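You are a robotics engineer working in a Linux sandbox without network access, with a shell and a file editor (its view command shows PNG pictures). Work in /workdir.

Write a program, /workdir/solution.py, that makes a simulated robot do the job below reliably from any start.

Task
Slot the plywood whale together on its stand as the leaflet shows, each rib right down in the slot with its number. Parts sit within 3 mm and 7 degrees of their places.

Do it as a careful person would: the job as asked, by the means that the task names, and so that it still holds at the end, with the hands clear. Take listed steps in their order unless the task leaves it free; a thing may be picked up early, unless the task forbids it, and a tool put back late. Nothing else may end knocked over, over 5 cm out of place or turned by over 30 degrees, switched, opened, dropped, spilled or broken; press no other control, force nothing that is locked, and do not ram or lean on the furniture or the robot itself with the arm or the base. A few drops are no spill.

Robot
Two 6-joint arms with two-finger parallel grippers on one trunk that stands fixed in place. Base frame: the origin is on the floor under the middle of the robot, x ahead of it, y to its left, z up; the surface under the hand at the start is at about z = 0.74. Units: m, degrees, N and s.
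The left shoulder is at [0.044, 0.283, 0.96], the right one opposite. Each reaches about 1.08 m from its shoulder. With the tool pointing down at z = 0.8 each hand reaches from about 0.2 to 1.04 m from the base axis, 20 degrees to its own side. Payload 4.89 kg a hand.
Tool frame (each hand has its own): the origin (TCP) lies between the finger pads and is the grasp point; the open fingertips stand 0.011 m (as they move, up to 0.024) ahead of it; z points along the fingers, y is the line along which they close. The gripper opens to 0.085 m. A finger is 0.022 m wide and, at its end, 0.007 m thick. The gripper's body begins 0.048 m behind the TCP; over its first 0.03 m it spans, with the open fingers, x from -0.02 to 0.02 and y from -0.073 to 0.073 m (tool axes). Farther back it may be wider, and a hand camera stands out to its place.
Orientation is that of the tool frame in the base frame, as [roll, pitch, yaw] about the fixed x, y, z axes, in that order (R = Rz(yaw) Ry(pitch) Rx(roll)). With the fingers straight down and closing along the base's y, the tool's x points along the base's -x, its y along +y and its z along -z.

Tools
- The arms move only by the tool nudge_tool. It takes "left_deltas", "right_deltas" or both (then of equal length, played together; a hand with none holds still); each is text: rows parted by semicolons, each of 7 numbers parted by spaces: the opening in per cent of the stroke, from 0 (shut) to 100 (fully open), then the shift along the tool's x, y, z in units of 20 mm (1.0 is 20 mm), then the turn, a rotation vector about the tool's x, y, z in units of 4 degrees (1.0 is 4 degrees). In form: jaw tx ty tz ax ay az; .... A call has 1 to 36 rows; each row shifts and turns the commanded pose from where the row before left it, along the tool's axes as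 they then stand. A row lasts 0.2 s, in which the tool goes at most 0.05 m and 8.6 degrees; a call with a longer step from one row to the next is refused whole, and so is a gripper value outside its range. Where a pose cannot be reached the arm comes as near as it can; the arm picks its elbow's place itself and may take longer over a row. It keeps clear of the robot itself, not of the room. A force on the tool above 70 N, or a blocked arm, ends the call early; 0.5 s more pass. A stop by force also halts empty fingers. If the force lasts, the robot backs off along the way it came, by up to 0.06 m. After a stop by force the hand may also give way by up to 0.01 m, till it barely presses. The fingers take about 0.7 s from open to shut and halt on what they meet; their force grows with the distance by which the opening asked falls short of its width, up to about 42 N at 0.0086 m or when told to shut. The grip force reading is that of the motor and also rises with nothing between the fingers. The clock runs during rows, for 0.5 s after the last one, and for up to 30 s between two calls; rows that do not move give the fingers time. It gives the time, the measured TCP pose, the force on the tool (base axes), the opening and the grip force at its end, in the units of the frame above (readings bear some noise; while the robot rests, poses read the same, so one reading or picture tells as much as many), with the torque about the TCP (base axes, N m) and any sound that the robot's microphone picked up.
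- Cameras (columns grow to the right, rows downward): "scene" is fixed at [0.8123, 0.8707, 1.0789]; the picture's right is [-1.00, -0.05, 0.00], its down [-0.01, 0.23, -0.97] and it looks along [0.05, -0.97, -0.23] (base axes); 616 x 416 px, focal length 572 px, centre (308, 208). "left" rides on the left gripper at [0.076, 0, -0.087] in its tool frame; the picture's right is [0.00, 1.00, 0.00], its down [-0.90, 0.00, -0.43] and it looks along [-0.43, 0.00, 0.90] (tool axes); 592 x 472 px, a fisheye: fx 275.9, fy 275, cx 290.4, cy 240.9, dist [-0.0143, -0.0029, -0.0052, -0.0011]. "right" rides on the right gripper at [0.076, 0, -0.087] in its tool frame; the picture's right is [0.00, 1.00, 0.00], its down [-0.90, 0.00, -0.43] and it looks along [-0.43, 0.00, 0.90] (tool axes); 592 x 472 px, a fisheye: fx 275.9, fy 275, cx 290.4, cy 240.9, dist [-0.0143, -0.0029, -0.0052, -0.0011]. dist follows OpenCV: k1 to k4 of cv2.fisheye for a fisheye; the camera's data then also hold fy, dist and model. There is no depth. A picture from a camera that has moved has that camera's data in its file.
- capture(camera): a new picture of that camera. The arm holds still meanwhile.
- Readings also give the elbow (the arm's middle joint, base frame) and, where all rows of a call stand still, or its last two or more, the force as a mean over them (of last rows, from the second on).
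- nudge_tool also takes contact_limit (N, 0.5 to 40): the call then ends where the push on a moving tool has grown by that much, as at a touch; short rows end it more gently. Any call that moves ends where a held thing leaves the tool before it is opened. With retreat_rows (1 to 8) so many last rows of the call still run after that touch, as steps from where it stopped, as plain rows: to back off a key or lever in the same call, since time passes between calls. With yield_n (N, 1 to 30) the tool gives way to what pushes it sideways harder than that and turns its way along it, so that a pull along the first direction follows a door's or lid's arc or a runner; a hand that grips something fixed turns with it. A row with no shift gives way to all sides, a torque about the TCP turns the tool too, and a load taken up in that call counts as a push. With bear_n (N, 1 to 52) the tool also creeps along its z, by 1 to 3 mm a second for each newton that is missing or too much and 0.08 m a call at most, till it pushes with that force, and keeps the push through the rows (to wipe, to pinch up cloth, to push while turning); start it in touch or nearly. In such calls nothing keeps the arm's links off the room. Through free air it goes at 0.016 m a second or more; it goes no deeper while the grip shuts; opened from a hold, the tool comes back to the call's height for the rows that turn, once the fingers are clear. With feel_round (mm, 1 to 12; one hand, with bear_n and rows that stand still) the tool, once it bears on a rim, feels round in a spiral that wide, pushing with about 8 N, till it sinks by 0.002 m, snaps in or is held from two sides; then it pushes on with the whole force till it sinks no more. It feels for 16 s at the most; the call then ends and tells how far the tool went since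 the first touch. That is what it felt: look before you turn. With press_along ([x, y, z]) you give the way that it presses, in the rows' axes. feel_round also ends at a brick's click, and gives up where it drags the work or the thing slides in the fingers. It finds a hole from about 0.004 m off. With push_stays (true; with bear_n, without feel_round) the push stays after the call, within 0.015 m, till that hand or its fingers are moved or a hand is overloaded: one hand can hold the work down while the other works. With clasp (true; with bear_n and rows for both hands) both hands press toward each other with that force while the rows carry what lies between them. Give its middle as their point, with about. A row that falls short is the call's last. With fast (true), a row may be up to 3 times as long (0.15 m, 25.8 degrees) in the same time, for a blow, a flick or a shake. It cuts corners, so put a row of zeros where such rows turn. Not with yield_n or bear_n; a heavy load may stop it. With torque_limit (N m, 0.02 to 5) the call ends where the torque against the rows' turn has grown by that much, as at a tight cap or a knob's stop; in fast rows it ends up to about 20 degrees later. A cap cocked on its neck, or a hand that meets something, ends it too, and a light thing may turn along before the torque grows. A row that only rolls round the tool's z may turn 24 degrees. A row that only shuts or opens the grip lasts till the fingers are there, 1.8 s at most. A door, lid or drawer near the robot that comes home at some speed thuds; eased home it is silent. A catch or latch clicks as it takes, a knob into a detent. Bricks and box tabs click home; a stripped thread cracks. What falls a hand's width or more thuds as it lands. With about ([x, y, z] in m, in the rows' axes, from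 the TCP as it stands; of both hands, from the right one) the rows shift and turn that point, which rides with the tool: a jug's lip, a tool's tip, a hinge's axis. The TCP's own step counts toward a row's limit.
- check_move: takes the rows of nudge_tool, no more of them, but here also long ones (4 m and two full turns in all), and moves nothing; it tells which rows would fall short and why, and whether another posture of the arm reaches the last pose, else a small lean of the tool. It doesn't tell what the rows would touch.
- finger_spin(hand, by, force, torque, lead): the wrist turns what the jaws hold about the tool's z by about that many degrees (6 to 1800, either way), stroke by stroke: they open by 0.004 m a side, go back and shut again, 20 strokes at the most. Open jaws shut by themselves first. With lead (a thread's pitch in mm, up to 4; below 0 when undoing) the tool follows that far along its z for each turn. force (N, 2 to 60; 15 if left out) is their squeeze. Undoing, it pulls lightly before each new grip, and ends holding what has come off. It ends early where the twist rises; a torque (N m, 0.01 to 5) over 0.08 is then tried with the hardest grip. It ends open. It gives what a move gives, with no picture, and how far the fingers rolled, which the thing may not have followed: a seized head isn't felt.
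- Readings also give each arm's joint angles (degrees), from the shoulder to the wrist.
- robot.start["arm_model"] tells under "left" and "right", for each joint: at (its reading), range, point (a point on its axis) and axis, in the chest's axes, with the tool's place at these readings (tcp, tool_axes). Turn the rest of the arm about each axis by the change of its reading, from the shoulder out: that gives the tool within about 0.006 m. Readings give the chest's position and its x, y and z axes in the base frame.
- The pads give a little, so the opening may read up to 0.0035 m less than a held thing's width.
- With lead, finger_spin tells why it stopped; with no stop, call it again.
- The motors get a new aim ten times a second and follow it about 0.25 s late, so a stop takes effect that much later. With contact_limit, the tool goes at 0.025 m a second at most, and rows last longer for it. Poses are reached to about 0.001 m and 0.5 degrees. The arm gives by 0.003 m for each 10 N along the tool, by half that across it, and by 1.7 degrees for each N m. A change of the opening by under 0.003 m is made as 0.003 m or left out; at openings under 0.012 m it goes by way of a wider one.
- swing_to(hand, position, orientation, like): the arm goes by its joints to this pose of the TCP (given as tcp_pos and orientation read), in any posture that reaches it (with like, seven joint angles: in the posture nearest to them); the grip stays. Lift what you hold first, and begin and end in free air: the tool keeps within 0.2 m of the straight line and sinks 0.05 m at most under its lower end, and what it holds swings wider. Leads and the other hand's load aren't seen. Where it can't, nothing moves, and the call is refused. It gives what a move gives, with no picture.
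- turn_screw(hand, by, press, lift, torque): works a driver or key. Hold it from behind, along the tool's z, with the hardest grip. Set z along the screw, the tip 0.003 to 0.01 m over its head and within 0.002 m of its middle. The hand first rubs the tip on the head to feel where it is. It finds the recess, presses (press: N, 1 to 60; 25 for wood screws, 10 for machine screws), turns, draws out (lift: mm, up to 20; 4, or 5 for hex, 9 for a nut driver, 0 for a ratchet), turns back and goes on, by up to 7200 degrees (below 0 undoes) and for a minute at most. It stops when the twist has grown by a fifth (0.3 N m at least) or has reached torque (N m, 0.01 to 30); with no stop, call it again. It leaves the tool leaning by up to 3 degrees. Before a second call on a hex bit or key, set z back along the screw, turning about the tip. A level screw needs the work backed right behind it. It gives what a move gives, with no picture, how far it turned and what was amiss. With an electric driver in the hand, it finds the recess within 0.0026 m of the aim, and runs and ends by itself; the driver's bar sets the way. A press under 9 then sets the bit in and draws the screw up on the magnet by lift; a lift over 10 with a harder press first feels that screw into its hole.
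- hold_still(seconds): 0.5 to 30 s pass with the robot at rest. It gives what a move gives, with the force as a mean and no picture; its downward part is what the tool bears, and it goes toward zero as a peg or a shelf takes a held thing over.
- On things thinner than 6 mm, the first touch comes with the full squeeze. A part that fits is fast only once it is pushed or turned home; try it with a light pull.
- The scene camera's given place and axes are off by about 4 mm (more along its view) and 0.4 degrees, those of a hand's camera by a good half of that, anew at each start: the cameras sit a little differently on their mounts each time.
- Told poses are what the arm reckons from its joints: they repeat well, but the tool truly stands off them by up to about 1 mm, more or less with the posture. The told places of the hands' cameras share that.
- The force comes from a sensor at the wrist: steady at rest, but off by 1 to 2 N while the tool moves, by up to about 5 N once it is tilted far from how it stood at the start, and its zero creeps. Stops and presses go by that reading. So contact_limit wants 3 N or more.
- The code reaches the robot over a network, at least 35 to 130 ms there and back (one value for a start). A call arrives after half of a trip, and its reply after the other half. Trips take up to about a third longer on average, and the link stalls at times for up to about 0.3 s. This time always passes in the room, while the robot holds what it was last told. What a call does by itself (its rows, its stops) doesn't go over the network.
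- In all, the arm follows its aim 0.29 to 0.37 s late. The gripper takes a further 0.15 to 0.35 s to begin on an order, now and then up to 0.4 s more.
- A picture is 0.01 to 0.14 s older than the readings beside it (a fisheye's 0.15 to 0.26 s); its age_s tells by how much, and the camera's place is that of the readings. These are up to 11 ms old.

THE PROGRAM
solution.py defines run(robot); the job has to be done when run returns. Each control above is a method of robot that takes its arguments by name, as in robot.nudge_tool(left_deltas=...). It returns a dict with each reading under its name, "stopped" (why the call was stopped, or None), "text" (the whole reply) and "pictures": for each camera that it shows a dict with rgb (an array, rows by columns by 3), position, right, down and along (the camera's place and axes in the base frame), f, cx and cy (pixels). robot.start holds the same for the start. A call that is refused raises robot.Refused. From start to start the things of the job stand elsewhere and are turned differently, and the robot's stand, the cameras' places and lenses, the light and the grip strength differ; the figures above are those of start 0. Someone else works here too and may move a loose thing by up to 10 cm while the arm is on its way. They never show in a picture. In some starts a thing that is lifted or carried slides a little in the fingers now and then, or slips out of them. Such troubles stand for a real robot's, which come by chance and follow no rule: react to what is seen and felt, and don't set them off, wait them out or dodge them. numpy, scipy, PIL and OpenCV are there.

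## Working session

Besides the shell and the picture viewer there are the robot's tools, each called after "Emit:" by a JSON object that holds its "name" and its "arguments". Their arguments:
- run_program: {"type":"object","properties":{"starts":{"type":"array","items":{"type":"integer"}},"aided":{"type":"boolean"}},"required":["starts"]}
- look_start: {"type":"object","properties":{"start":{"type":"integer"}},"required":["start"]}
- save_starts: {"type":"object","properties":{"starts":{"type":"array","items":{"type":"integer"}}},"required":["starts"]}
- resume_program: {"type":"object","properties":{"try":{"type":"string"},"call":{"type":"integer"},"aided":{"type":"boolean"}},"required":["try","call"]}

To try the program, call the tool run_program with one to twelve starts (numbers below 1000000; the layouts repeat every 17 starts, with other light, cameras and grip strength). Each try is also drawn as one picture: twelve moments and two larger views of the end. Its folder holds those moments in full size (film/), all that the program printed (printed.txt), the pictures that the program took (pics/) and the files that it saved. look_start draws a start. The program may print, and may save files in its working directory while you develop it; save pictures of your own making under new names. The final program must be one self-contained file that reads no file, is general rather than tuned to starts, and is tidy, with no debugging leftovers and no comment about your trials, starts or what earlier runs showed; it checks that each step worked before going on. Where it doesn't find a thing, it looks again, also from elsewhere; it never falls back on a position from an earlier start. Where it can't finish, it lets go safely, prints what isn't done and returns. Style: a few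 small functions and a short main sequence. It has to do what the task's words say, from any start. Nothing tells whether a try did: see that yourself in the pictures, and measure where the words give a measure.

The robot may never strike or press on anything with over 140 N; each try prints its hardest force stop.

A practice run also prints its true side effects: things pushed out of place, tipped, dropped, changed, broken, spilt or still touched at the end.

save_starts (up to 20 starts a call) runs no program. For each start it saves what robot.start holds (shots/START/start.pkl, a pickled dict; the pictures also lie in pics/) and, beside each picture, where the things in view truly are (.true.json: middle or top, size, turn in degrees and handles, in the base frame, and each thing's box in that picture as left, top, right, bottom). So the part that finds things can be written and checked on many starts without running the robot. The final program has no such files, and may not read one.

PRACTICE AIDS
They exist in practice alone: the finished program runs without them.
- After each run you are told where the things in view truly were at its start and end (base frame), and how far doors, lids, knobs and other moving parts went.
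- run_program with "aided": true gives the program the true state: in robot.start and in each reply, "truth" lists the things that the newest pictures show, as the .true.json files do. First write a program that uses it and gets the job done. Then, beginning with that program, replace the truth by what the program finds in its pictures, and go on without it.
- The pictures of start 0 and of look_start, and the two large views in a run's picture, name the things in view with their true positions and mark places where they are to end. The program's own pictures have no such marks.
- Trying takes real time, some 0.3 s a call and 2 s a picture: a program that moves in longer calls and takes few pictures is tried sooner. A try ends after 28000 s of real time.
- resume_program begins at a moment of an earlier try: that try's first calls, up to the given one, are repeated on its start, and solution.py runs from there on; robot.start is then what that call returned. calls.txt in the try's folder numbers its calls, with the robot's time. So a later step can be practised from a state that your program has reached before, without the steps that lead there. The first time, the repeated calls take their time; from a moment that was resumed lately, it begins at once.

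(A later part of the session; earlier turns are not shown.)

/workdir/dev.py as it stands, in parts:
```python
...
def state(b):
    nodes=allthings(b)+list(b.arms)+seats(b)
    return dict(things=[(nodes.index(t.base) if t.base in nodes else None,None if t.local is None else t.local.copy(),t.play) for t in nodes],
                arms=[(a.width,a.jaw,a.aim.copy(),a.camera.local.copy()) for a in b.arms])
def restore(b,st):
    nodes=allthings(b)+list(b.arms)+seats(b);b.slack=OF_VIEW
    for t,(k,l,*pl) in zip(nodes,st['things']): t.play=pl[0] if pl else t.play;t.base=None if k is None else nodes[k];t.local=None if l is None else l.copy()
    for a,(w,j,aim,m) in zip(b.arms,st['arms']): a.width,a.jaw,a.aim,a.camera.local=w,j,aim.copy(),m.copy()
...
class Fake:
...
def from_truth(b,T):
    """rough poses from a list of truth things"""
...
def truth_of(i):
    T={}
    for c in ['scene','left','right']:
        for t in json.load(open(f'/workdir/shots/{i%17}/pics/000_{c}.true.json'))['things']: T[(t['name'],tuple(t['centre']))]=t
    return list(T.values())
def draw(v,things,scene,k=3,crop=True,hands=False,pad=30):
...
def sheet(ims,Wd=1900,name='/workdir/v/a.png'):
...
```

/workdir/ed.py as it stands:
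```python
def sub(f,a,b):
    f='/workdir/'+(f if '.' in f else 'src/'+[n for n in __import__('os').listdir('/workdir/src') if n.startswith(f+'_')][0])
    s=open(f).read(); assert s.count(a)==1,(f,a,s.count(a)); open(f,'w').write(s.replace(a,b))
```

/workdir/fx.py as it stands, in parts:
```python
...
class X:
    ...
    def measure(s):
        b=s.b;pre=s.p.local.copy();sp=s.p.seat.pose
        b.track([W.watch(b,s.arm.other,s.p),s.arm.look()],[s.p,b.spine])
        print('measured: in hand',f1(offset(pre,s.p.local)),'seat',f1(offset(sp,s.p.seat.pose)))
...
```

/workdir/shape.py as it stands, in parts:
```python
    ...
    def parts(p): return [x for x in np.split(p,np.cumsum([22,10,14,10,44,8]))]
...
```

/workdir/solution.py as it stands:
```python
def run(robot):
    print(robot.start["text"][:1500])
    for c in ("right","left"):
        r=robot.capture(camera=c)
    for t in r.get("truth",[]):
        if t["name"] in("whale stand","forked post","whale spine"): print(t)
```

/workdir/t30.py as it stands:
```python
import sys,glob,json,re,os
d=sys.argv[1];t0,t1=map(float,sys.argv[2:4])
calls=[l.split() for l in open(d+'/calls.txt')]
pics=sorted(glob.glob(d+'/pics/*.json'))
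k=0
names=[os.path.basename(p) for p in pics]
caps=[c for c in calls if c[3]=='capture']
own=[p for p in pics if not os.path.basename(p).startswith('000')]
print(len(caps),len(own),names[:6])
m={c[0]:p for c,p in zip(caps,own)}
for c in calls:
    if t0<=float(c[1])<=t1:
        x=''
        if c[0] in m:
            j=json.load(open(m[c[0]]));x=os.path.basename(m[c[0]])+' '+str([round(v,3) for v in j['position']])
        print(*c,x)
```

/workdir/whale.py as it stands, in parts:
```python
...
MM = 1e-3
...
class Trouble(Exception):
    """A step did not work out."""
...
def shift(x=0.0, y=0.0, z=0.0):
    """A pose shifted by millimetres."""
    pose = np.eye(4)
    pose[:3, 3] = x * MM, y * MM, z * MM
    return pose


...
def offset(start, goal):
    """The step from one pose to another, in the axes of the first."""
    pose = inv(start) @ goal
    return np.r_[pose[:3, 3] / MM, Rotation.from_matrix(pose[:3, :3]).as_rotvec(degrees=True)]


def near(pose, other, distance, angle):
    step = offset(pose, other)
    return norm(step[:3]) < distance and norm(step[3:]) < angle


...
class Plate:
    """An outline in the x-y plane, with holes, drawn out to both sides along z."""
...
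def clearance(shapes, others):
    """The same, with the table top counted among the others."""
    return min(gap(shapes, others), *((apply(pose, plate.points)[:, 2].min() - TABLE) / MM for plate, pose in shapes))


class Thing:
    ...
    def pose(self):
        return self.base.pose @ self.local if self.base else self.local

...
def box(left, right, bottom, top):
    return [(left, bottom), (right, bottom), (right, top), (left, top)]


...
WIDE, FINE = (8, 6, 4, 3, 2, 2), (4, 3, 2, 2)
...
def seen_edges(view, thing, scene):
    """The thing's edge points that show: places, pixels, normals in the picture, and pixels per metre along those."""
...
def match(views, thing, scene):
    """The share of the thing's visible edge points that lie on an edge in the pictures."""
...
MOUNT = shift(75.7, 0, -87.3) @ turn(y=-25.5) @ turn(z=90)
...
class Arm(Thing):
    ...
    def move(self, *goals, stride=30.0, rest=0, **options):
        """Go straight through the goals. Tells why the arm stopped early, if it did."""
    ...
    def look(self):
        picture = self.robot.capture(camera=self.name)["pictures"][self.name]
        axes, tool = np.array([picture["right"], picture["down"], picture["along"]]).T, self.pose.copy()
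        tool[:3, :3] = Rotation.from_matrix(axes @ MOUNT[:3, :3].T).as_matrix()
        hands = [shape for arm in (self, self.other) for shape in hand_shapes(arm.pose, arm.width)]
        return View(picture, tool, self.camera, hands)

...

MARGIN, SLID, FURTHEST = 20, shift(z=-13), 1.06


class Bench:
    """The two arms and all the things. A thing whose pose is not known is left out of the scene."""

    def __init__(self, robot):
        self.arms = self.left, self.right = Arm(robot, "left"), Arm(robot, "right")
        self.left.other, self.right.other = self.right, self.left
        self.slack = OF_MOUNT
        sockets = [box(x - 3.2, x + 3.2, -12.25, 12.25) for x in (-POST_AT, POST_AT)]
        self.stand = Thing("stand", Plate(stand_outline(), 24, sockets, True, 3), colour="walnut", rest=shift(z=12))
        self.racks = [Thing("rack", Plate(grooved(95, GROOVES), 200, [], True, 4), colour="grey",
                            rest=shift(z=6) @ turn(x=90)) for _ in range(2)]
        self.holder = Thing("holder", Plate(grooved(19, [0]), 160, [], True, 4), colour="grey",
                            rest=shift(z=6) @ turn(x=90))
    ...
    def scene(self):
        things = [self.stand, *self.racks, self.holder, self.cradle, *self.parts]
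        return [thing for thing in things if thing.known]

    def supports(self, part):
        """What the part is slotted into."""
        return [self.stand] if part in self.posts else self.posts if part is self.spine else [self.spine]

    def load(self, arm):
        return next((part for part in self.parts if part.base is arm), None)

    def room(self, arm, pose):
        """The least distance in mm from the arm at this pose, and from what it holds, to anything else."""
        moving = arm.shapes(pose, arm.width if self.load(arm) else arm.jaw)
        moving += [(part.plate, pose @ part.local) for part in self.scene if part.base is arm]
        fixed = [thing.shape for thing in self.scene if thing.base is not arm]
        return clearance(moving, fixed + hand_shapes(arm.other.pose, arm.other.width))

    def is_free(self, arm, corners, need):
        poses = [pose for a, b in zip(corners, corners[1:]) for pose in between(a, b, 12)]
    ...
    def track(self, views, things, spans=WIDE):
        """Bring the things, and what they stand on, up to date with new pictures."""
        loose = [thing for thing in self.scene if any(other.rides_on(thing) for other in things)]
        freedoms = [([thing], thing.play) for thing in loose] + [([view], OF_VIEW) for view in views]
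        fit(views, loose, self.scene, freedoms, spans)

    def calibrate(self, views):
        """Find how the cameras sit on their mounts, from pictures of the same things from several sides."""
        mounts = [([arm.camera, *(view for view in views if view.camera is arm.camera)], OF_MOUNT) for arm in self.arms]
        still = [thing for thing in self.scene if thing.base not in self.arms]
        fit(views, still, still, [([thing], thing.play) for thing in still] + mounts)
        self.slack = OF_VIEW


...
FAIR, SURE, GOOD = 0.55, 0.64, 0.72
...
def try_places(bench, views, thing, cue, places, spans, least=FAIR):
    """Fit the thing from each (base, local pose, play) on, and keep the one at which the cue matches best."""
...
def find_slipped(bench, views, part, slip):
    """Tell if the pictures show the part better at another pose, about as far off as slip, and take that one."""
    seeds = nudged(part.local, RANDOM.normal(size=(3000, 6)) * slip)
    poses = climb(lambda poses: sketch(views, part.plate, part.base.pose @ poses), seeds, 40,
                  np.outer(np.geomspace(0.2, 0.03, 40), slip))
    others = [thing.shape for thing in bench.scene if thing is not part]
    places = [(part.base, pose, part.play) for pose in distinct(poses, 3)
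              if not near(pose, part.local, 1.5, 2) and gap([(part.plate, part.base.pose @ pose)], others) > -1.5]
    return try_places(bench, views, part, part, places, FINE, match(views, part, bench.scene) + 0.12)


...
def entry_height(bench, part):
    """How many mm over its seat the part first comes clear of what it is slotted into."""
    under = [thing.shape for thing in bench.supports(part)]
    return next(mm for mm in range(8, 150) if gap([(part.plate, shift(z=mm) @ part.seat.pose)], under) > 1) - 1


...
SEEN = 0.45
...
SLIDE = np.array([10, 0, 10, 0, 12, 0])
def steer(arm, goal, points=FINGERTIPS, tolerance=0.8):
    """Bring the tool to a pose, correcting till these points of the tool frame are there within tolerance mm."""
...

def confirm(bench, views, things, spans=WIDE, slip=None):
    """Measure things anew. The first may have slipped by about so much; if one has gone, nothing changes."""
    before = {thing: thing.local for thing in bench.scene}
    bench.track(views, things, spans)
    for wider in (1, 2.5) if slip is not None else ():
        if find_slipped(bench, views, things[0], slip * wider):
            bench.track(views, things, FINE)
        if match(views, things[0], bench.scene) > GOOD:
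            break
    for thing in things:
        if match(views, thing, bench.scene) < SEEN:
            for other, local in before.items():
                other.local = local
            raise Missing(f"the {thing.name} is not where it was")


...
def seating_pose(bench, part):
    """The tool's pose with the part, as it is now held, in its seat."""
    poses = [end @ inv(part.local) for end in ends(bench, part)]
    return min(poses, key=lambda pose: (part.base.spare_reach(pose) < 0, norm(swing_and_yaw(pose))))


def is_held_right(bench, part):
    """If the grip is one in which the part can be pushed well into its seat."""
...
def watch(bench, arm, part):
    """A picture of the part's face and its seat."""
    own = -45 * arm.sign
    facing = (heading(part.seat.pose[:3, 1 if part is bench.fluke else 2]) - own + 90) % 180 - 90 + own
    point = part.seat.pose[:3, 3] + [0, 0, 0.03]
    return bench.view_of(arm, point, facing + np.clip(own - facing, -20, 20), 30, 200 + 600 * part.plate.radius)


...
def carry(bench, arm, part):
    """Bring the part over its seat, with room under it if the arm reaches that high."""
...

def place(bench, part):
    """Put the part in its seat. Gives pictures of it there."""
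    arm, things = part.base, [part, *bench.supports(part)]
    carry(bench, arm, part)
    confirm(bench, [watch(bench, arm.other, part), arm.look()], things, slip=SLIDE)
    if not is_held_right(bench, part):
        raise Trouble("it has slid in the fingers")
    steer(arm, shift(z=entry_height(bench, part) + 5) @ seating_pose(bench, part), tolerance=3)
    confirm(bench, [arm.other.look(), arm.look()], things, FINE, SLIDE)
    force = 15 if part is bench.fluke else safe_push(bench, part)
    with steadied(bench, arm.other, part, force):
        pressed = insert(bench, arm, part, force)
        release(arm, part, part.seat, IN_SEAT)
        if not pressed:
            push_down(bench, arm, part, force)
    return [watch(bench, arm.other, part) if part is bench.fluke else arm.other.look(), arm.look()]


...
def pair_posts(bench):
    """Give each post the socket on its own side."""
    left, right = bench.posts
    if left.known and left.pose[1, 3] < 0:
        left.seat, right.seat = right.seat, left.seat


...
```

View /workdir/v/a.png

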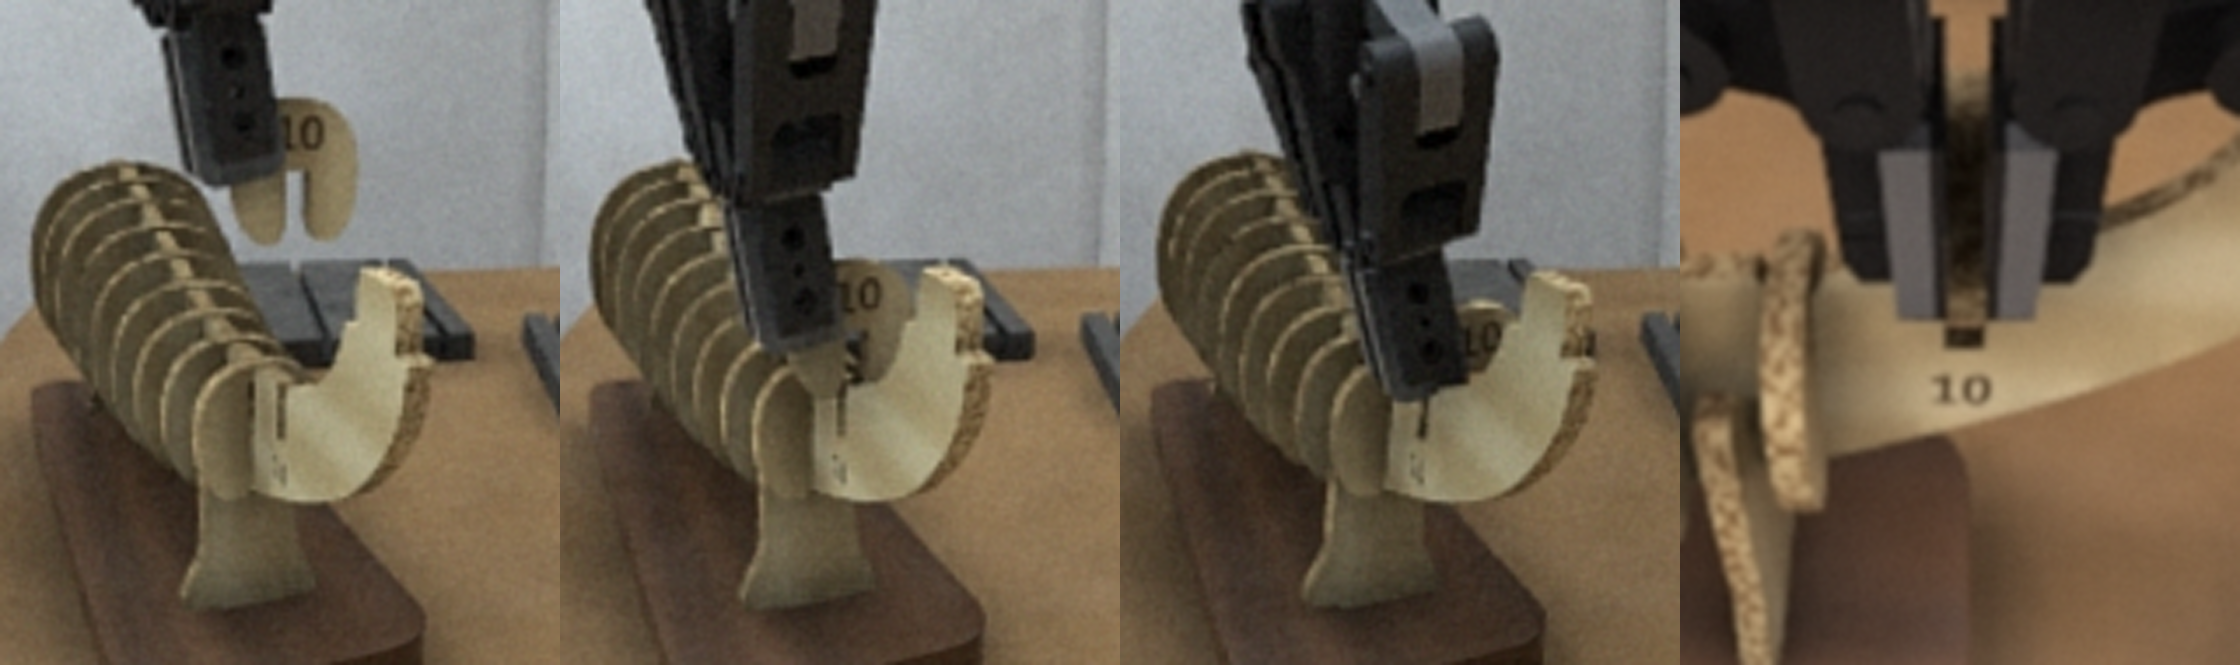

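```bash
cd /workdir && cat runs/060_start228/pics/509_right.json; sed -n 150,200p dev.py; cat t31.py | head -40; cat build.sh; cat full.py
```

```text
{"position": [0.7855, -0.3835, 0.9515], "right": [-1.0, 0.0054, -0.0014], "down": [-0.0011, 0.0543, 0.9985], "along": [0.0055, 0.9985, -0.0543], "f": 275.9, "cx": 290.4, "cy": 240.9, "fy": 275.0, "dist": [-0.0143, -0.0029, -0.0052, -0.0011], "model": "fisheye", "age_s": 0.231}    wrap('fit_in',lambda pre,r,b,p:r and dprint('  GAVE UP',n(),r),lambda b,p:dprint(p.name,n(),'t=%.0f'%B[0].left.robot.clock,time.strftime('%H:%M:%S')))
    wrap('pick',lambda pre,r,b,p:dprint('  picked',n(),r or '%s F %s w %.1f'%(p.base.name,f1(p.base.force),p.base.width)))
    wrap('place',lambda pre,r,b,p:dprint('  placed',n(),r if isinstance(r,str) else '','stand',show(b.stand.pose)[:34]))
    wrap('push_home',lambda pre,r,b,p:dprint('  PUSH_HOME',n(),r))
    SW=[]
    wrap('bear_down',lambda pre,r,arm,f,*a,**k:SW.append(('|' if k.get('rest')==8 else '')+'%.1f'%height_over(B[0].fluke.seat.pose,B[0].fluke)) if f in (4,10) else dprint('    BEAR',f,n(),'went',f1((arm.pose-pre)[:3,3]*1e3),'F',f1(arm.force),'swing',f1(swing_and_yaw(arm.pose))),lambda arm,*a,**k:arm.pose.copy())
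    wrap('inspect',lambda pre,r,b:dprint('inspect',n(),r if isinstance(r,str) else [p.name for p in r],*['\n   %s %s'%(p.name,f1(offset(W.seat_of(b,p),p.pose))) for p in b.parts]))
    wrap('lower',lambda pre,r,arm,p,seat,h:dprint('    lower',n(),f1(pre),'->',f1(offset(seat,p.pose)[:3]),'F',f1(arm.force),r),lambda arm,p,seat,h:offset(seat,p.pose))
    wrap('survey',lambda pre,r,b,*a:dprint('survey',n(),r or '',[f1(offset(MOUNT,a.camera.local)) for a in b.arms],'missing',[t.name for t in allthings(b) if not t.known]))
    wrap('find_on_table',lambda pre,r,b,views,t,*a:dprint('  find',t.name,r,show(t.pose)[:34] if t.known else '',truth_near(b,W.cue_for(b,t))))
    mv=W.Arm.move;trace=[]
    def move(a,*g,**k):
        r=mv(a,*g,**k);trace.append((a.pose[2,3],a.force.copy()));return r
    W.Arm.move=move
    wrap('press',lambda pre,r,arm,depth,*a,**k:dprint('    press',n(),' '.join('%.1f:%.0f'%((z-pre)*1e3+depth,f[2]) for z,f in trace),'side %.0f'%max(norm(f[:2]) for z,f in trace)),lambda arm,*a,**k:trace.clear() or arm.pose[2,3])
from dev import *
i=int(sys.argv[1]);b=Bench(Fake());from_truth(b,truth_of(i));pair_posts(b)
for p in b.parts:
    for a in b.arms: a.local=a.aim=a.berth;a.width=a.jaw=STROKE
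    if p.name in sys.argv[2:]:
        t=time.time();gr=choose_grip(b,p);t=time.time()-t
        arm=gr.arm;arm.local=arm.aim=shift(z=LIFT)@p.pose@gr.take;arm.width=gr.width;p.put(arm,inv(gr.hold),IN_HAND)
        goal=shift(z=entry_height(b,p)+46)@seating_pose(b,p)
        print(p.name,'%.1fs'%t,arm.name,swing_and_yaw(arm.pose),swing_and_yaw(goal),'room start %.1f goal %.1f slid %.1f'%(b.room(arm,arm.pose),b.room(arm,goal),b.room(arm,SLID@goal)),'spare',arm.spare_reach(goal))
    p.base,p.local=p.seat,np.eye(4)
#!/bin/sh
cd /workdir && cat src/[a-z]_*.py > whale.py && python -c "import whale"
import sys; sys.path.insert(0,'/workdir')
import dev,whale
def run(robot):
    dev.logged(); whale.run(dev.Proxy(robot))
```

```bash
cd /workdir && cat > t34.py <<'E'
from dev import *
d='runs/060_start228/pics/'
F=Fake();b=Bench(F);from_truth(b,truth_of(228));pair_posts(b)
def setarm(n):
    j=json.load(open(d+n+'.json'));a=getattr(b,n.split('_')[1]);T=np.eye(4);T[:3,:3]=Rotation.from_matrix(np.array([j['right'],j['down'],j['along']]).T).as_matrix();T[:3,3]=j['position']
    a.local=a.aim=T@inv(MOUNT);return a,j
def view(n):
    a,j=setarm(n);F.pic=dict(j,rgb=np.ascontiguousarray(cv2.imread(d+n+'.png')[...,::-1]));v=a.look();v.index=n;return v
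if __name__=='__main__':
    names=[os.path.basename(p)[:-5] for p in sorted(glob.glob(d+'*.json'))][3:]
    V=[]
    for n in names[:14]:
        for a in b.arms: a.local=a.berth
        V.append(view(n))
    for k in range(2): b.calibrate(V)
    print([offset(MOUNT,a.camera.local) for a in b.arms],[round(match(V,t,b.scene),2) for t in b.scene])
    pickle.dump(state(b),open('st228.pkl','wb'))
E
python t34.py; python t30.py runs/060_start228 1060 1104
```

```text
[array([ 0.59, -1.63, -1.3 ,  0.14, -0.17, -0.13]), array([ 3.35,  3.15, -0.87, -0.17, -0.09,  0.  ])] [np.float32(0.77), np.float32(0.86), np.float32(0.86), np.float32(0.91), np.float32(0.65), np.float32(0.76), np.float32(0.83), np.float32(0.82), np.float32(0.78), np.float32(0.84), np.float32(0.83), np.float32(0.87), np.float32(0.81), np.float32(0.82), np.float32(0.83), np.float32(0.74), np.float32(0.78), np.float32(0.85), np.float32(0.83), np.float32(0.75)]
322 322 ['000_left.json', '000_right.json', '000_scene.json', '003_left.json', '006_left.json', '008_left.json']
447 1064.7 s nudge_tool 
448 1070.0 s nudge_tool 
449 1070.2 s capture 495_left.json [0.622, 0.265, 0.897]
450 1104.0 s nudge_tool 
```

```bash
cd /workdir && cat > t35.py <<'E'
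from t34 import *
restore(b,pickle.load(open('st228.pkl','rb')))
for p in b.parts[:12]: p.put(p.seat,np.eye(4),IN_SEAT)
p=b.ribs[9];b.left.width=5.9
setarm('507_left');V=[view('506_right'),view('507_left')]
# rough pose in the hand
p.put(b.left,inv(b.left.pose)@shift(z=b.left.pose[2,3]*1e3-p.seat.pose[2,3]*1e3-21)@p.seat.pose,IN_HAND)
b.track(V,b.parts[:12]);find_slipped(b,V,p,SLIDE);confirm(b,V,[p,b.spine],slip=SLIDE)
print('in hand',offset(np.eye(4),inv(p.local)),match(V,p,b.scene),[len(seen_edges(v,p,b.scene)[0]) for v in V],offset(p.seat.pose,p.pose),'entry',entry_height(b,p))
ims=[draw(v,[p],b.scene,4) for v in V];st=state(b)
for k in range(6):
    restore(b,st);setarm('510_left');V=[view('509_right'),view('510_left')];l=p.local
    b.track(V,[p,b.spine],FINE);print('tracked',offset(l,p.local),match(V,p,b.scene),[len(seen_edges(v,p,b.scene)[0]) for v in V])
    if k==0: ims+=[draw(v,[p],b.scene,4,pad=100) for v in V]
    restore(b,st);setarm('510_left');V=[view('509_right'),view('510_left')]
    confirm(b,V,[p,b.spine],FINE,SLIDE);print('  confirmed',offset(l,p.local),match(V,p,b.scene),[len(seen_edges(v,p,b.scene)[0]) for v in V])
    if norm(offset(l,p.local)[:3])>4: ims+=[draw(v,[p],b.scene,4,pad=100,hands=True) for v in V]
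sheet(ims[:10])
E
python t35.py
```

```text
in hand [ -19.51   23.8    -0.41  -10.92  122.98 -122.61] 0.9179043 [82, 6] [-0.13 76.05  0.14 -0.09 -1.05  0.84] entry 29
tracked [ 0.34 -0.3  -0.02  0.07 -0.02 -0.37] 0.4896097 [54, 6]
  confirmed [ 0.34 -0.3  -0.02  0.07 -0.02 -0.37] 0.4896097 [54, 6]
tracked [ 0.34 -0.3  -0.02  0.07 -0.02 -0.37] 0.4896097 [54, 6]
  confirmed [ 0.34 -0.3  -0.02  0.07 -0.02 -0.37] 0.4896097 [54, 6]
tracked [ 0.34 -0.3  -0.02  0.07 -0.02 -0.37] 0.4896097 [54, 6]
  confirmed [ 0.34 -0.3  -0.02  0.07 -0.02 -0.37] 0.4896097 [54, 6]
tracked [ 0.34 -0.3  -0.02  0.07 -0.02 -0.37] 0.4896097 [54, 6]
  confirmed [ 0.34 -0.3  -0.02  0.07 -0.02 -0.37] 0.4896097 [54, 6]
tracked [ 0.34 -0.3  -0.02  0.07 -0.02 -0.37] 0.4896097 [54, 6]
  confirmed [-16.57  18.48   0.63   0.78   0.9   -1.68] 0.5542698 [33, 47]
tracked [ 0.34 -0.3  -0.02  0.07 -0.02 -0.37] 0.4896097 [54, 6]
  confirmed [-20.7   20.24   0.68  -0.08   0.3  -17.65] 0.615167 [25, 38]
```

View /workdir/v/a.png

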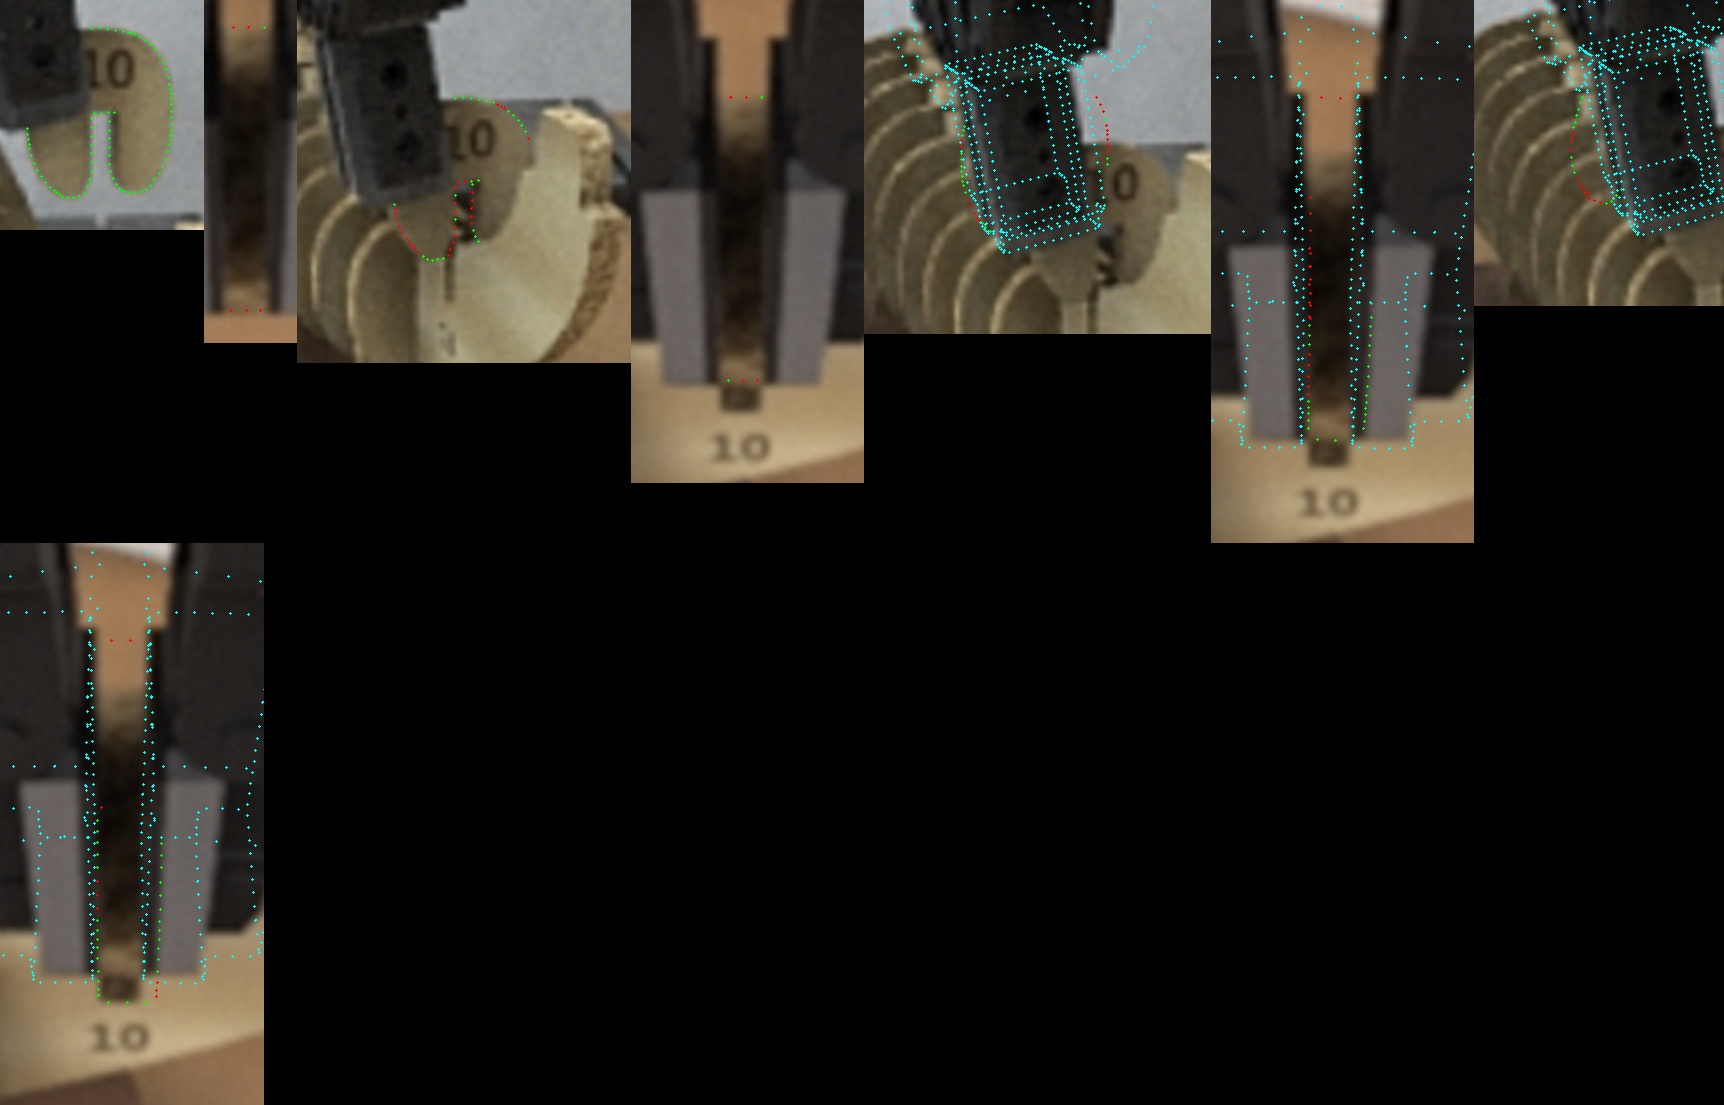

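```bash
cd /workdir && for d in runs/04[5-9]* runs/05*; do [ -f $d/dev.txt ] && grep -A1 "SLIPPED" $d/dev.txt | grep -v '^--' | paste - - | sed "s#^#${d#runs/} #" | cut -c1-200; done | head -90; echo; cat runs/05*/dev.txt runs/04[5-9]*/dev.txt | grep -c confirm
```

```text
045_start121   SLIPPED 11.2 -24.8 -0.3 -0.2 -0.3 0.5	  confirm #196 [54, 55] rib 3 0.79/0.83 spine 0.84/0.88 moved 10.8 -0.5 25.2 0.3 0.7 0.2  
047_start125   SLIPPED -1.4 -5.9 -0.1 0.1 -0.0 -2.8	  confirm #277 [116, 117] spine 0.83/0.90 post 1 0.83/0.00 post 2 0.93/0.69 moved -4.6 -0.0 2.2 0.0 -3.5 0.1  
047_start125   SLIPPED -0.6 -20.5 0.6 -1.1 -0.3 1.7	  confirm #392 [146, 147] rib 4 0.81/0.78 spine 0.93/0.87 moved -0.0 0.2 23.9 0.0 -0.9 1.2  
047_start128   SLIPPED -0.1 -19.8 -0.2 -0.3 -0.0 0.4	  confirm #316 [128, 129] rib 1 0.89/0.98 spine 0.92/0.90 moved -0.3 -0.3 24.3 0.2 0.6 0.0  
047_start128   SLIPPED 7.1 -13.3 0.2 -0.1 0.4 -0.7	  confirm #372 [144, 145] rib 3 0.92/0.63 spine 0.85/0.86 moved 7.7 0.1 14.0 0.7 0.1 0.1  
047_start128   SLIPPED 0.0 0.3 -0.4 -0.2 1.4 -4.4	  confirm #667 [223, 224] rib 9 0.80/0.87 spine 0.91/0.85 moved 0.0 0.4 -0.5 -0.7 1.7 -4.5  SEAT -0.2 0.1 -0.1 -0.7 1.4 -4.5
047_start131   SLIPPED -9.5 -22.6 -0.1 -0.1 -0.9 -9.8	  confirm #49 [18, 19] post 1 0.67/0.96 stand 0.52/0.76 moved -2.0 -0.9 24.2 0.9 -7.0 -0.1  
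047_start131   SLIPPED 0.1 -5.1 -0.1 -0.0 -0.6 -0.4	  confirm #97 [31, 32] post 2 0.68/0.96 stand 0.68/0.60 moved 0.2 0.2 5.2 0.3 -0.5 2.4  
048_start146   SLIPPED -0.1 -1.6 -0.3 0.6 0.1 -0.0	  confirm #139 [50, 51] post 2 0.80/0.74 moved 2.9 0.4 0.9 -0.2 0.2 1.0  
048_start147   SLIPPED 4.3 -11.8 0.0 0.3 0.3 -0.3	  confirm #134 [42, 43] rib 3 0.72/0.75 spine 0.86/0.83 moved 5.5 -0.0 13.7 0.2 0.2 -0.3  
048_start147   SLIPPED 0.2 -14.5 -0.0 0.1 0.2 0.8	  confirm #154 [46, 47] rib 3 0.76/0.91 spine 0.81/0.83 moved -0.2 -14.6 0.5 -0.5 0.9 -1.0  SEAT 0.2 -0.3 -0.1 0.3 1.2 0.6
048_start147   SLIPPED -2.3 -0.1 -3.4 1.4 2.7 -4.0	  confirm #1831 [760, 761] fluke 0.81/0.43 moved 4.1 0.3 -1.6 4.9 -1.2 5.1  
050_start130   SLIPPED -1.1 -0.2 -3.6 3.2 3.7 -1.8	  confirm #568 [148, 149] fluke 0.86/0.46 moved 4.0 2.1 -1.6 4.4 -2.8 4.7  
050_start131   SLIPPED 4.4 -18.9 -0.1 0.5 0.2 -0.9	  confirm #266 [74, 75] rib 5 0.83/0.72 spine 0.78/0.80 moved 11.4 0.0 15.6 0.8 0.4 0.2  
050_start208   SLIPPED 0.1 -2.4 -0.2 0.3 -0.3 -0.2	  confirm #503 [144, 145] rib 9 0.74/0.90 spine 0.92/0.79 moved -0.6 -2.8 0.1 -0.5 -0.2 0.2  SEAT 0.6 -0.3 -0.1 0.5 -0.2 -0.2
051_start128   SLIPPED -0.8 1.4 1.3 -0.5 -2.8 1.8	  confirm #33 [8, 9] rib 1 0.83/0.54 spine 0.86/0.86 moved -0.9 1.5 2.8 -0.7 -3.1 1.8  SEAT -0.8 45.7 5.1 -0.5 -2.9 1.9
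051_start128   SLIPPED 0.2 4.3 -1.6 -5.9 -0.9 -0.8	  confirm #56 [10, 11] rib 1 0.72/0.92 spine 0.73/0.86 moved 0.4 7.0 -2.1 -4.4 0.3 -1.6  SEAT -0.1 45.0 2.7 -4.9 -2.6 0.5
053_start151   SLIPPED -8.3 -25.4 0.2 0.6 0.2 -13.8	  confirm #517 [122, 123] spout 0.97/0.95 spine 0.88/0.88 moved -7.7 0.7 24.4 -0.2 -13.2 -0.5  
053_start152   SLIPPED -6.5 -25.8 0.2 -0.5 0.1 0.6	  confirm #231 [66, 67] rib 4 0.92/0.79 spine 0.81/0.82 moved 17.3 0.3 19.3 0.9 0.1 0.6  
053_start157   SLIPPED 0.5 -3.5 0.2 0.0 0.0 -0.3	  confirm #246 [70, 71] rib 4 0.94/0.97 spine 0.85/0.82 moved 0.6 -4.3 0.6 -0.2 -0.2 -0.3  SEAT 0.0 0.2 0.4 -0.3 -0.0 -0.1
059_start158   SLIPPED 0.2 -1.3 0.2 1.1 -0.3 2.2	  confirm #681 [193, 194] rib 9 0.86/0.89 spine 0.87/0.90 moved 0.7 -1.8 0.8 1.1 -0.4 2.2  SEAT 0.3 0.6 0.4 1.0 -0.4 2.4
059_start161   SLIPPED -0.2 -3.6 -0.0 -0.8 -0.7 1.9	  confirm #193 [54, 55] rib 2 0.70/0.04 spine 0.80/0.96 moved -0.3 -3.4 0.2 -0.5 -0.7 2.0  SEAT -0.1 -0.4 -0.0 -0.4 -0.6 1.8
059_start161   SLIPPED 0.6 -0.5 0.0 -0.0 0.2 -4.9	  confirm #761 [218, 219] rib 10 0.76/0.20 spine 0.87/0.72 moved 1.7 -0.0 4.8 -0.3 6.1 -0.4  
059_start161   SLIPPED 0.3 -0.4 5.9 0.4 -0.5 -0.7	  confirm #866 [240, 241] fluke 0.88/0.85 spine 0.91/0.80 moved 1.0 0.2 4.7 0.6 0.2 -0.4  SEAT 0.2 -0.3 0.6 0.5 0.0 -0.5

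3249
```

```bash
cd /workdir && python - <<'E'
import glob,re,numpy as np
rows=[]
for f in sorted(glob.glob('runs/04[5-9]*/dev.txt')+glob.glob('runs/05*/dev.txt')):
    L=[l for l in open(f) if 'SLIPPED' not in l]
    for a,b,c in zip(L,L[1:],L[2:]):
        if 'confirm' in a and 'confirm' in b and re.match(r'    (lower|SWEEP|BEAR)',c):
            m=re.search(r'\] (\w+ ?\d*) ([\d.]+)/([\d.]+) .*moved (.*)',b);d=np.array(m[4].split()[:6],float)
            rows.append((np.linalg.norm(d[:3]),np.linalg.norm(d[3:]),float(m[2]),f[5:18],b.strip()[:120]))
print(len(rows))
for k in (0,1):
    print(*[r[3]+' '+r[4] for r in sorted(rows,key=lambda r:-r[k])[:7]],sep='\n');print()
print(*[r[3]+' '+r[4] for r in sorted(rows,key=lambda r:r[2])[:10]],sep='\n')
E
```

```text
578
047_start125/ confirm #277 [116, 117] spine 0.83/0.90 post 1 0.83/0.00 post 2 0.93/0.69 moved -4.6 -0.0 2.2 0.0 -3.5 0.1
050_start130/ confirm #320 [94, 95] rib 5 0.76/0.73 spine 0.78/0.88 moved 1.1 -0.2 2.0 0.4 -0.5 0.3
059_start161/ confirm #610 [177, 178] rib 8 0.64/0.59 spine 0.88/0.78 moved 1.5 0.2 1.5 0.7 0.7 0.2
053_start152/ confirm #171 [52, 53] rib 2 0.82/0.80 spine 0.90/0.88 moved 1.0 0.0 1.5 -0.1 3.2 0.1
047_start128/ confirm #319 [130, 131] rib 1 0.89/0.95 spine 0.92/0.89 moved -0.9 -0.3 1.5 0.2 -1.6 0.2
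050_start121/ confirm #276 [76, 77] rib 5 0.72/0.71 spine 0.75/0.89 moved 1.3 0.1 1.0 0.2 -1.6 -0.4
047_start127/ confirm #354 [100, 101] rib 8 0.87/0.24 spine 0.86/0.85 moved 0.7 -0.8 -1.1 -0.4 -0.5 0.1

047_start125/ confirm #277 [116, 117] spine 0.83/0.90 post 1 0.83/0.00 post 2 0.93/0.69 moved -4.6 -0.0 2.2 0.0 -3.5 0.1
053_start152/ confirm #171 [52, 53] rib 2 0.82/0.80 spine 0.90/0.88 moved 1.0 0.0 1.5 -0.1 3.2 0.1
059_start161/ confirm #248 [68, 69] rib 4 0.90/0.59 spine 0.65/0.77 moved -0.1 0.1 -0.8 1.3 -0.9 -1.1
059_start163/ confirm #356 [103, 104] rib 5 0.73/0.77 spine 0.77/0.86 moved -0.1 -0.1 0.2 0.5 1.8 0.2
050_start131/ confirm #269 [76, 77] rib 5 0.80/0.64 spine 0.73/0.80 moved 0.9 0.8 -0.2 -1.1 -0.1 -1.5
053_start151/ confirm #246 [68, 69] rib 4 0.90/0.55 spine 0.84/0.79 moved 0.5 -0.4 -0.6 1.3 -1.3 -0.1
053_start150/ confirm #307 [84, 85] rib 6 0.88/0.87 spine 0.86/0.87 moved 0.6 -0.5 -0.2 0.2 -1.4 1.0

045_start120/ confirm #42 [16, 17] post 1 0.55/0.97 stand 0.73/0.75 moved -0.1 0.1 0.0 -0.1 -0.0 -0.2
045_start115/ confirm #368 [104, 105] rib 9 0.59/0.86 spine 0.82/0.85 moved 0.0 0.1 -0.4 -0.1 0.1 -0.1
045_start118/ confirm #394 [112, 113] rib 10 0.59/0.15 spine 0.88/0.83 moved 0.2 0.0 0.6 -0.0 0.1 0.1
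045_start119/ confirm #384 [112, 113] rib 10 0.59/0.15 spine 0.76/0.79 moved -0.1 0.0 -0.4 0.1 -0.4 -0.1
045_start120/ confirm #392 [112, 113] rib 10 0.59/0.17 spine 0.82/0.92 moved 0.1 -0.1 -0.3 0.2 0.1 -0.1
045_start130/ confirm #244 [72, 73] rib 5 0.60/0.75 spine 0.82/0.88 moved 0.4 0.5 0.3 -0.0 -0.5 -0.4
047_start131/ confirm #71 [25, 26] post 1 0.60/0.63 stand 0.76/0.77 moved -0.1 0.3 -0.1 -0.4 -0.3 -0.2
050_start205/ confirm #53 [20, 21] post 1 0.61/0.97 stand 0.64/0.60 moved -0.3 -0.1 0.6 -0.0 0.4 0.3
053_start151/ confirm #448 [108, 109] rib 9 0.61/0.88 spine 0.92/0.89 moved 0.4 -0.1 0.2 0.4 -0.2 -0.6
053_start153/ confirm #447 [116, 117] rib 10 0.61/0.46 spine 0.79/0.85 moved -0.5 0.2 0.3 -0.0 0.5 -0.0
```

```bash
cd /workdir && mkdir -p old/c11a && cp src/* old/c11a/ && python - <<'E'
from ed import sub
sub('e','''    return try_places(bench, views, part, part, places, FINE, match(views, part, bench.scene) + 0.12)''',
'''    return try_places(bench, views, part, part, places, FINE, max(match(views, part, bench.scene) + 0.12, SURE))''')
sub('g','''def confirm(bench, views, things, spans=WIDE, slip=None):
    """Measure things anew. The first may have slipped by about so much; if one has gone, nothing changes."""
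    before = {thing: thing.local for thing in bench.scene}
    bench.track(views, things, spans)
    for wider in (1, 2.5) if slip is not None else ():
        if find_slipped(bench, views, things[0], slip * wider):
            bench.track(views, things, FINE)
        if match(views, things[0], bench.scene) > GOOD:
            break
    for thing in things:
''','''def measure(bench, views, things, spans, slip):
    """Fit the things to new pictures. The first may have slipped by about so much."""
    bench.track(views, things, spans)
    for wider in (1, 2.5) if slip is not None else ():
        if find_slipped(bench, views, things[0], slip * wider):
            bench.track(views, things, FINE)
        if match(views, things[0], bench.scene) > GOOD:
            break


def confirm(bench, views, things, spans=WIDE, slip=None):
    """Measure things anew; if one has gone, nothing changes."""
    before = {thing: thing.local for thing in bench.scene}
    measure(bench, views, things, spans, slip)
    for thing in things:
''')
sub('g','''def place(bench, part):
    """Put the part in its seat. Gives pictures of it there."""
    arm, things = part.base, [part, *bench.supports(part)]
    carry(bench, arm, part)
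    confirm(bench, [watch(bench, arm.other, part), arm.look()], things, slip=SLIDE)
    if not is_held_right(bench, part):
        raise Trouble("it has slid in the fingers")
    steer(arm, shift(z=entry_height(bench, part) + 5) @ seating_pose(bench, part), tolerance=3)
    confirm(bench, [arm.other.look(), arm.look()], things, FINE, SLIDE)
    force''','''def line_up(bench, arm, part):
    """Bring the part down to just over its seat, measuring both before and after.

    Low down the part stands out less from the whale, so if the two measures differ it is lifted for a new look.
    """
    things = [part, *bench.supports(part)]
    confirm(bench, [watch(bench, arm.other, part), arm.look()], things, slip=SLIDE)
    if not is_held_right(bench, part):
        raise Trouble("it has slid in the fingers")
    hover, held = arm.aim, part.local
    close = shift(z=entry_height(bench, part) + 5) @ seating_pose(bench, part)
    stopped = arm.move(close @ inv(arm.pose) @ hover, stride=4, rest=1, contact_limit=8)
    views = [arm.other.look(), arm.look()]
    measure(bench, views, things, FINE, SLIDE)
    if stopped or not near(part.local, held, 4, 5) or match(views, things[1], bench.scene) < SEEN:
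        part.local = held
        arm.move(hover, stride=8, rest=1)
        raise Trouble("it does not line up with its seat")


def place(bench, part):
    """Put the part in its seat. Gives pictures of it there."""
    arm = part.base
    carry(bench, arm, part)
    line_up(bench, arm, part)
    force''')
sub('d','''MARGIN, SLID, FURTHEST = 20, shift(z=-13), 1.06
''','''MARGIN, SLID, FURTHEST = 20, shift(z=-13), 1.06
WHALE = Plate(box(-175, 205, -58, 95), 100, spacing=8)
''')
sub('d','''        fixed = [thing.shape for thing in self.scene if thing.base is not arm]
        return clearance(moving, fixed + hand_shapes''','''        fixed = [thing.shape for thing in self.scene if thing.base is not arm]
        if self.spine.base is self.spine.seat and self.stand.known and not self.spine.known:
            fixed.append((WHALE, self.spine.seat.pose))
        return clearance(moving, fixed + hand_shapes''')
sub('d','''    """The two arms and all the things. A thing whose pose is not known is left out of the scene."""''','''    """The two arms and all the things.

    A thing whose pose is not known is left out of the scene, but the arms keep out of the space that the whale took.
    """''')
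E
./build.sh && awk 'length>120' whale.py; python t35.py
```

```text
in hand [ -19.51   23.8    -0.41  -10.92  122.98 -122.61] 0.9179043 [82, 6] [-0.13 76.05  0.14 -0.09 -1.05  0.84] entry 29
tracked [ 0.34 -0.3  -0.02  0.07 -0.02 -0.37] 0.4896097 [54, 6]
  confirmed [ 0.34 -0.3  -0.02  0.07 -0.02 -0.37] 0.4896097 [54, 6]
tracked [ 0.34 -0.3  -0.02  0.07 -0.02 -0.37] 0.4896097 [54, 6]
  confirmed [ 0.34 -0.3  -0.02  0.07 -0.02 -0.37] 0.4896097 [54, 6]
tracked [ 0.34 -0.3  -0.02  0.07 -0.02 -0.37] 0.4896097 [54, 6]
  confirmed [ 0.34 -0.3  -0.02  0.07 -0.02 -0.37] 0.4896097 [54, 6]
tracked [ 0.34 -0.3  -0.02  0.07 -0.02 -0.37] 0.4896097 [54, 6]
  confirmed [ 0.34 -0.3  -0.02  0.07 -0.02 -0.37] 0.4896097 [54, 6]
tracked [ 0.34 -0.3  -0.02  0.07 -0.02 -0.37] 0.4896097 [54, 6]
  confirmed [ 0.34 -0.3  -0.02  0.07 -0.02 -0.37] 0.4896097 [54, 6]
tracked [ 0.34 -0.3  -0.02  0.07 -0.02 -0.37] 0.4896097 [54, 6]
  confirmed [ 0.34 -0.3  -0.02  0.07 -0.02 -0.37] 0.4896097 [54, 6]
```

```bash
cd /workdir && python - <<'E'
from ed import sub
sub('e','''    return try_places(bench, views, part, part, places, FINE, max(match(views, part, bench.scene) + 0.12, SURE))''',
'''    least = max(match(views, part, bench.scene) + 0.12, SURE if part.base in bench.arms else 0)
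    return try_places(bench, views, part, part, places, FINE, least)''')
sub('e','''    """Tell if the pictures show the part better at another pose, about as far off as slip, and take that one."""''',
'''    """Tell if the pictures show the part better at another pose, about as far off as slip, and take that one.

    In a hand the match has to be a sure one, since the fingers' edges can pass for the part's.
    """''')
sub('g','''    if bench.room(arm, arm.pose) < MARGIN and norm((hover - arm.pose)[:2, 3]) < 15 * MM:''',
'''    if near(arm.pose, shift(z=(arm.pose - hover)[2, 3] / MM) @ hover, 15, 20):''')
E
./build.sh && awk 'length>120' whale.py; python -m pyflakes whale.py 2>/dev/null; cp whale.py solution.py
```

```text
(no output)
```

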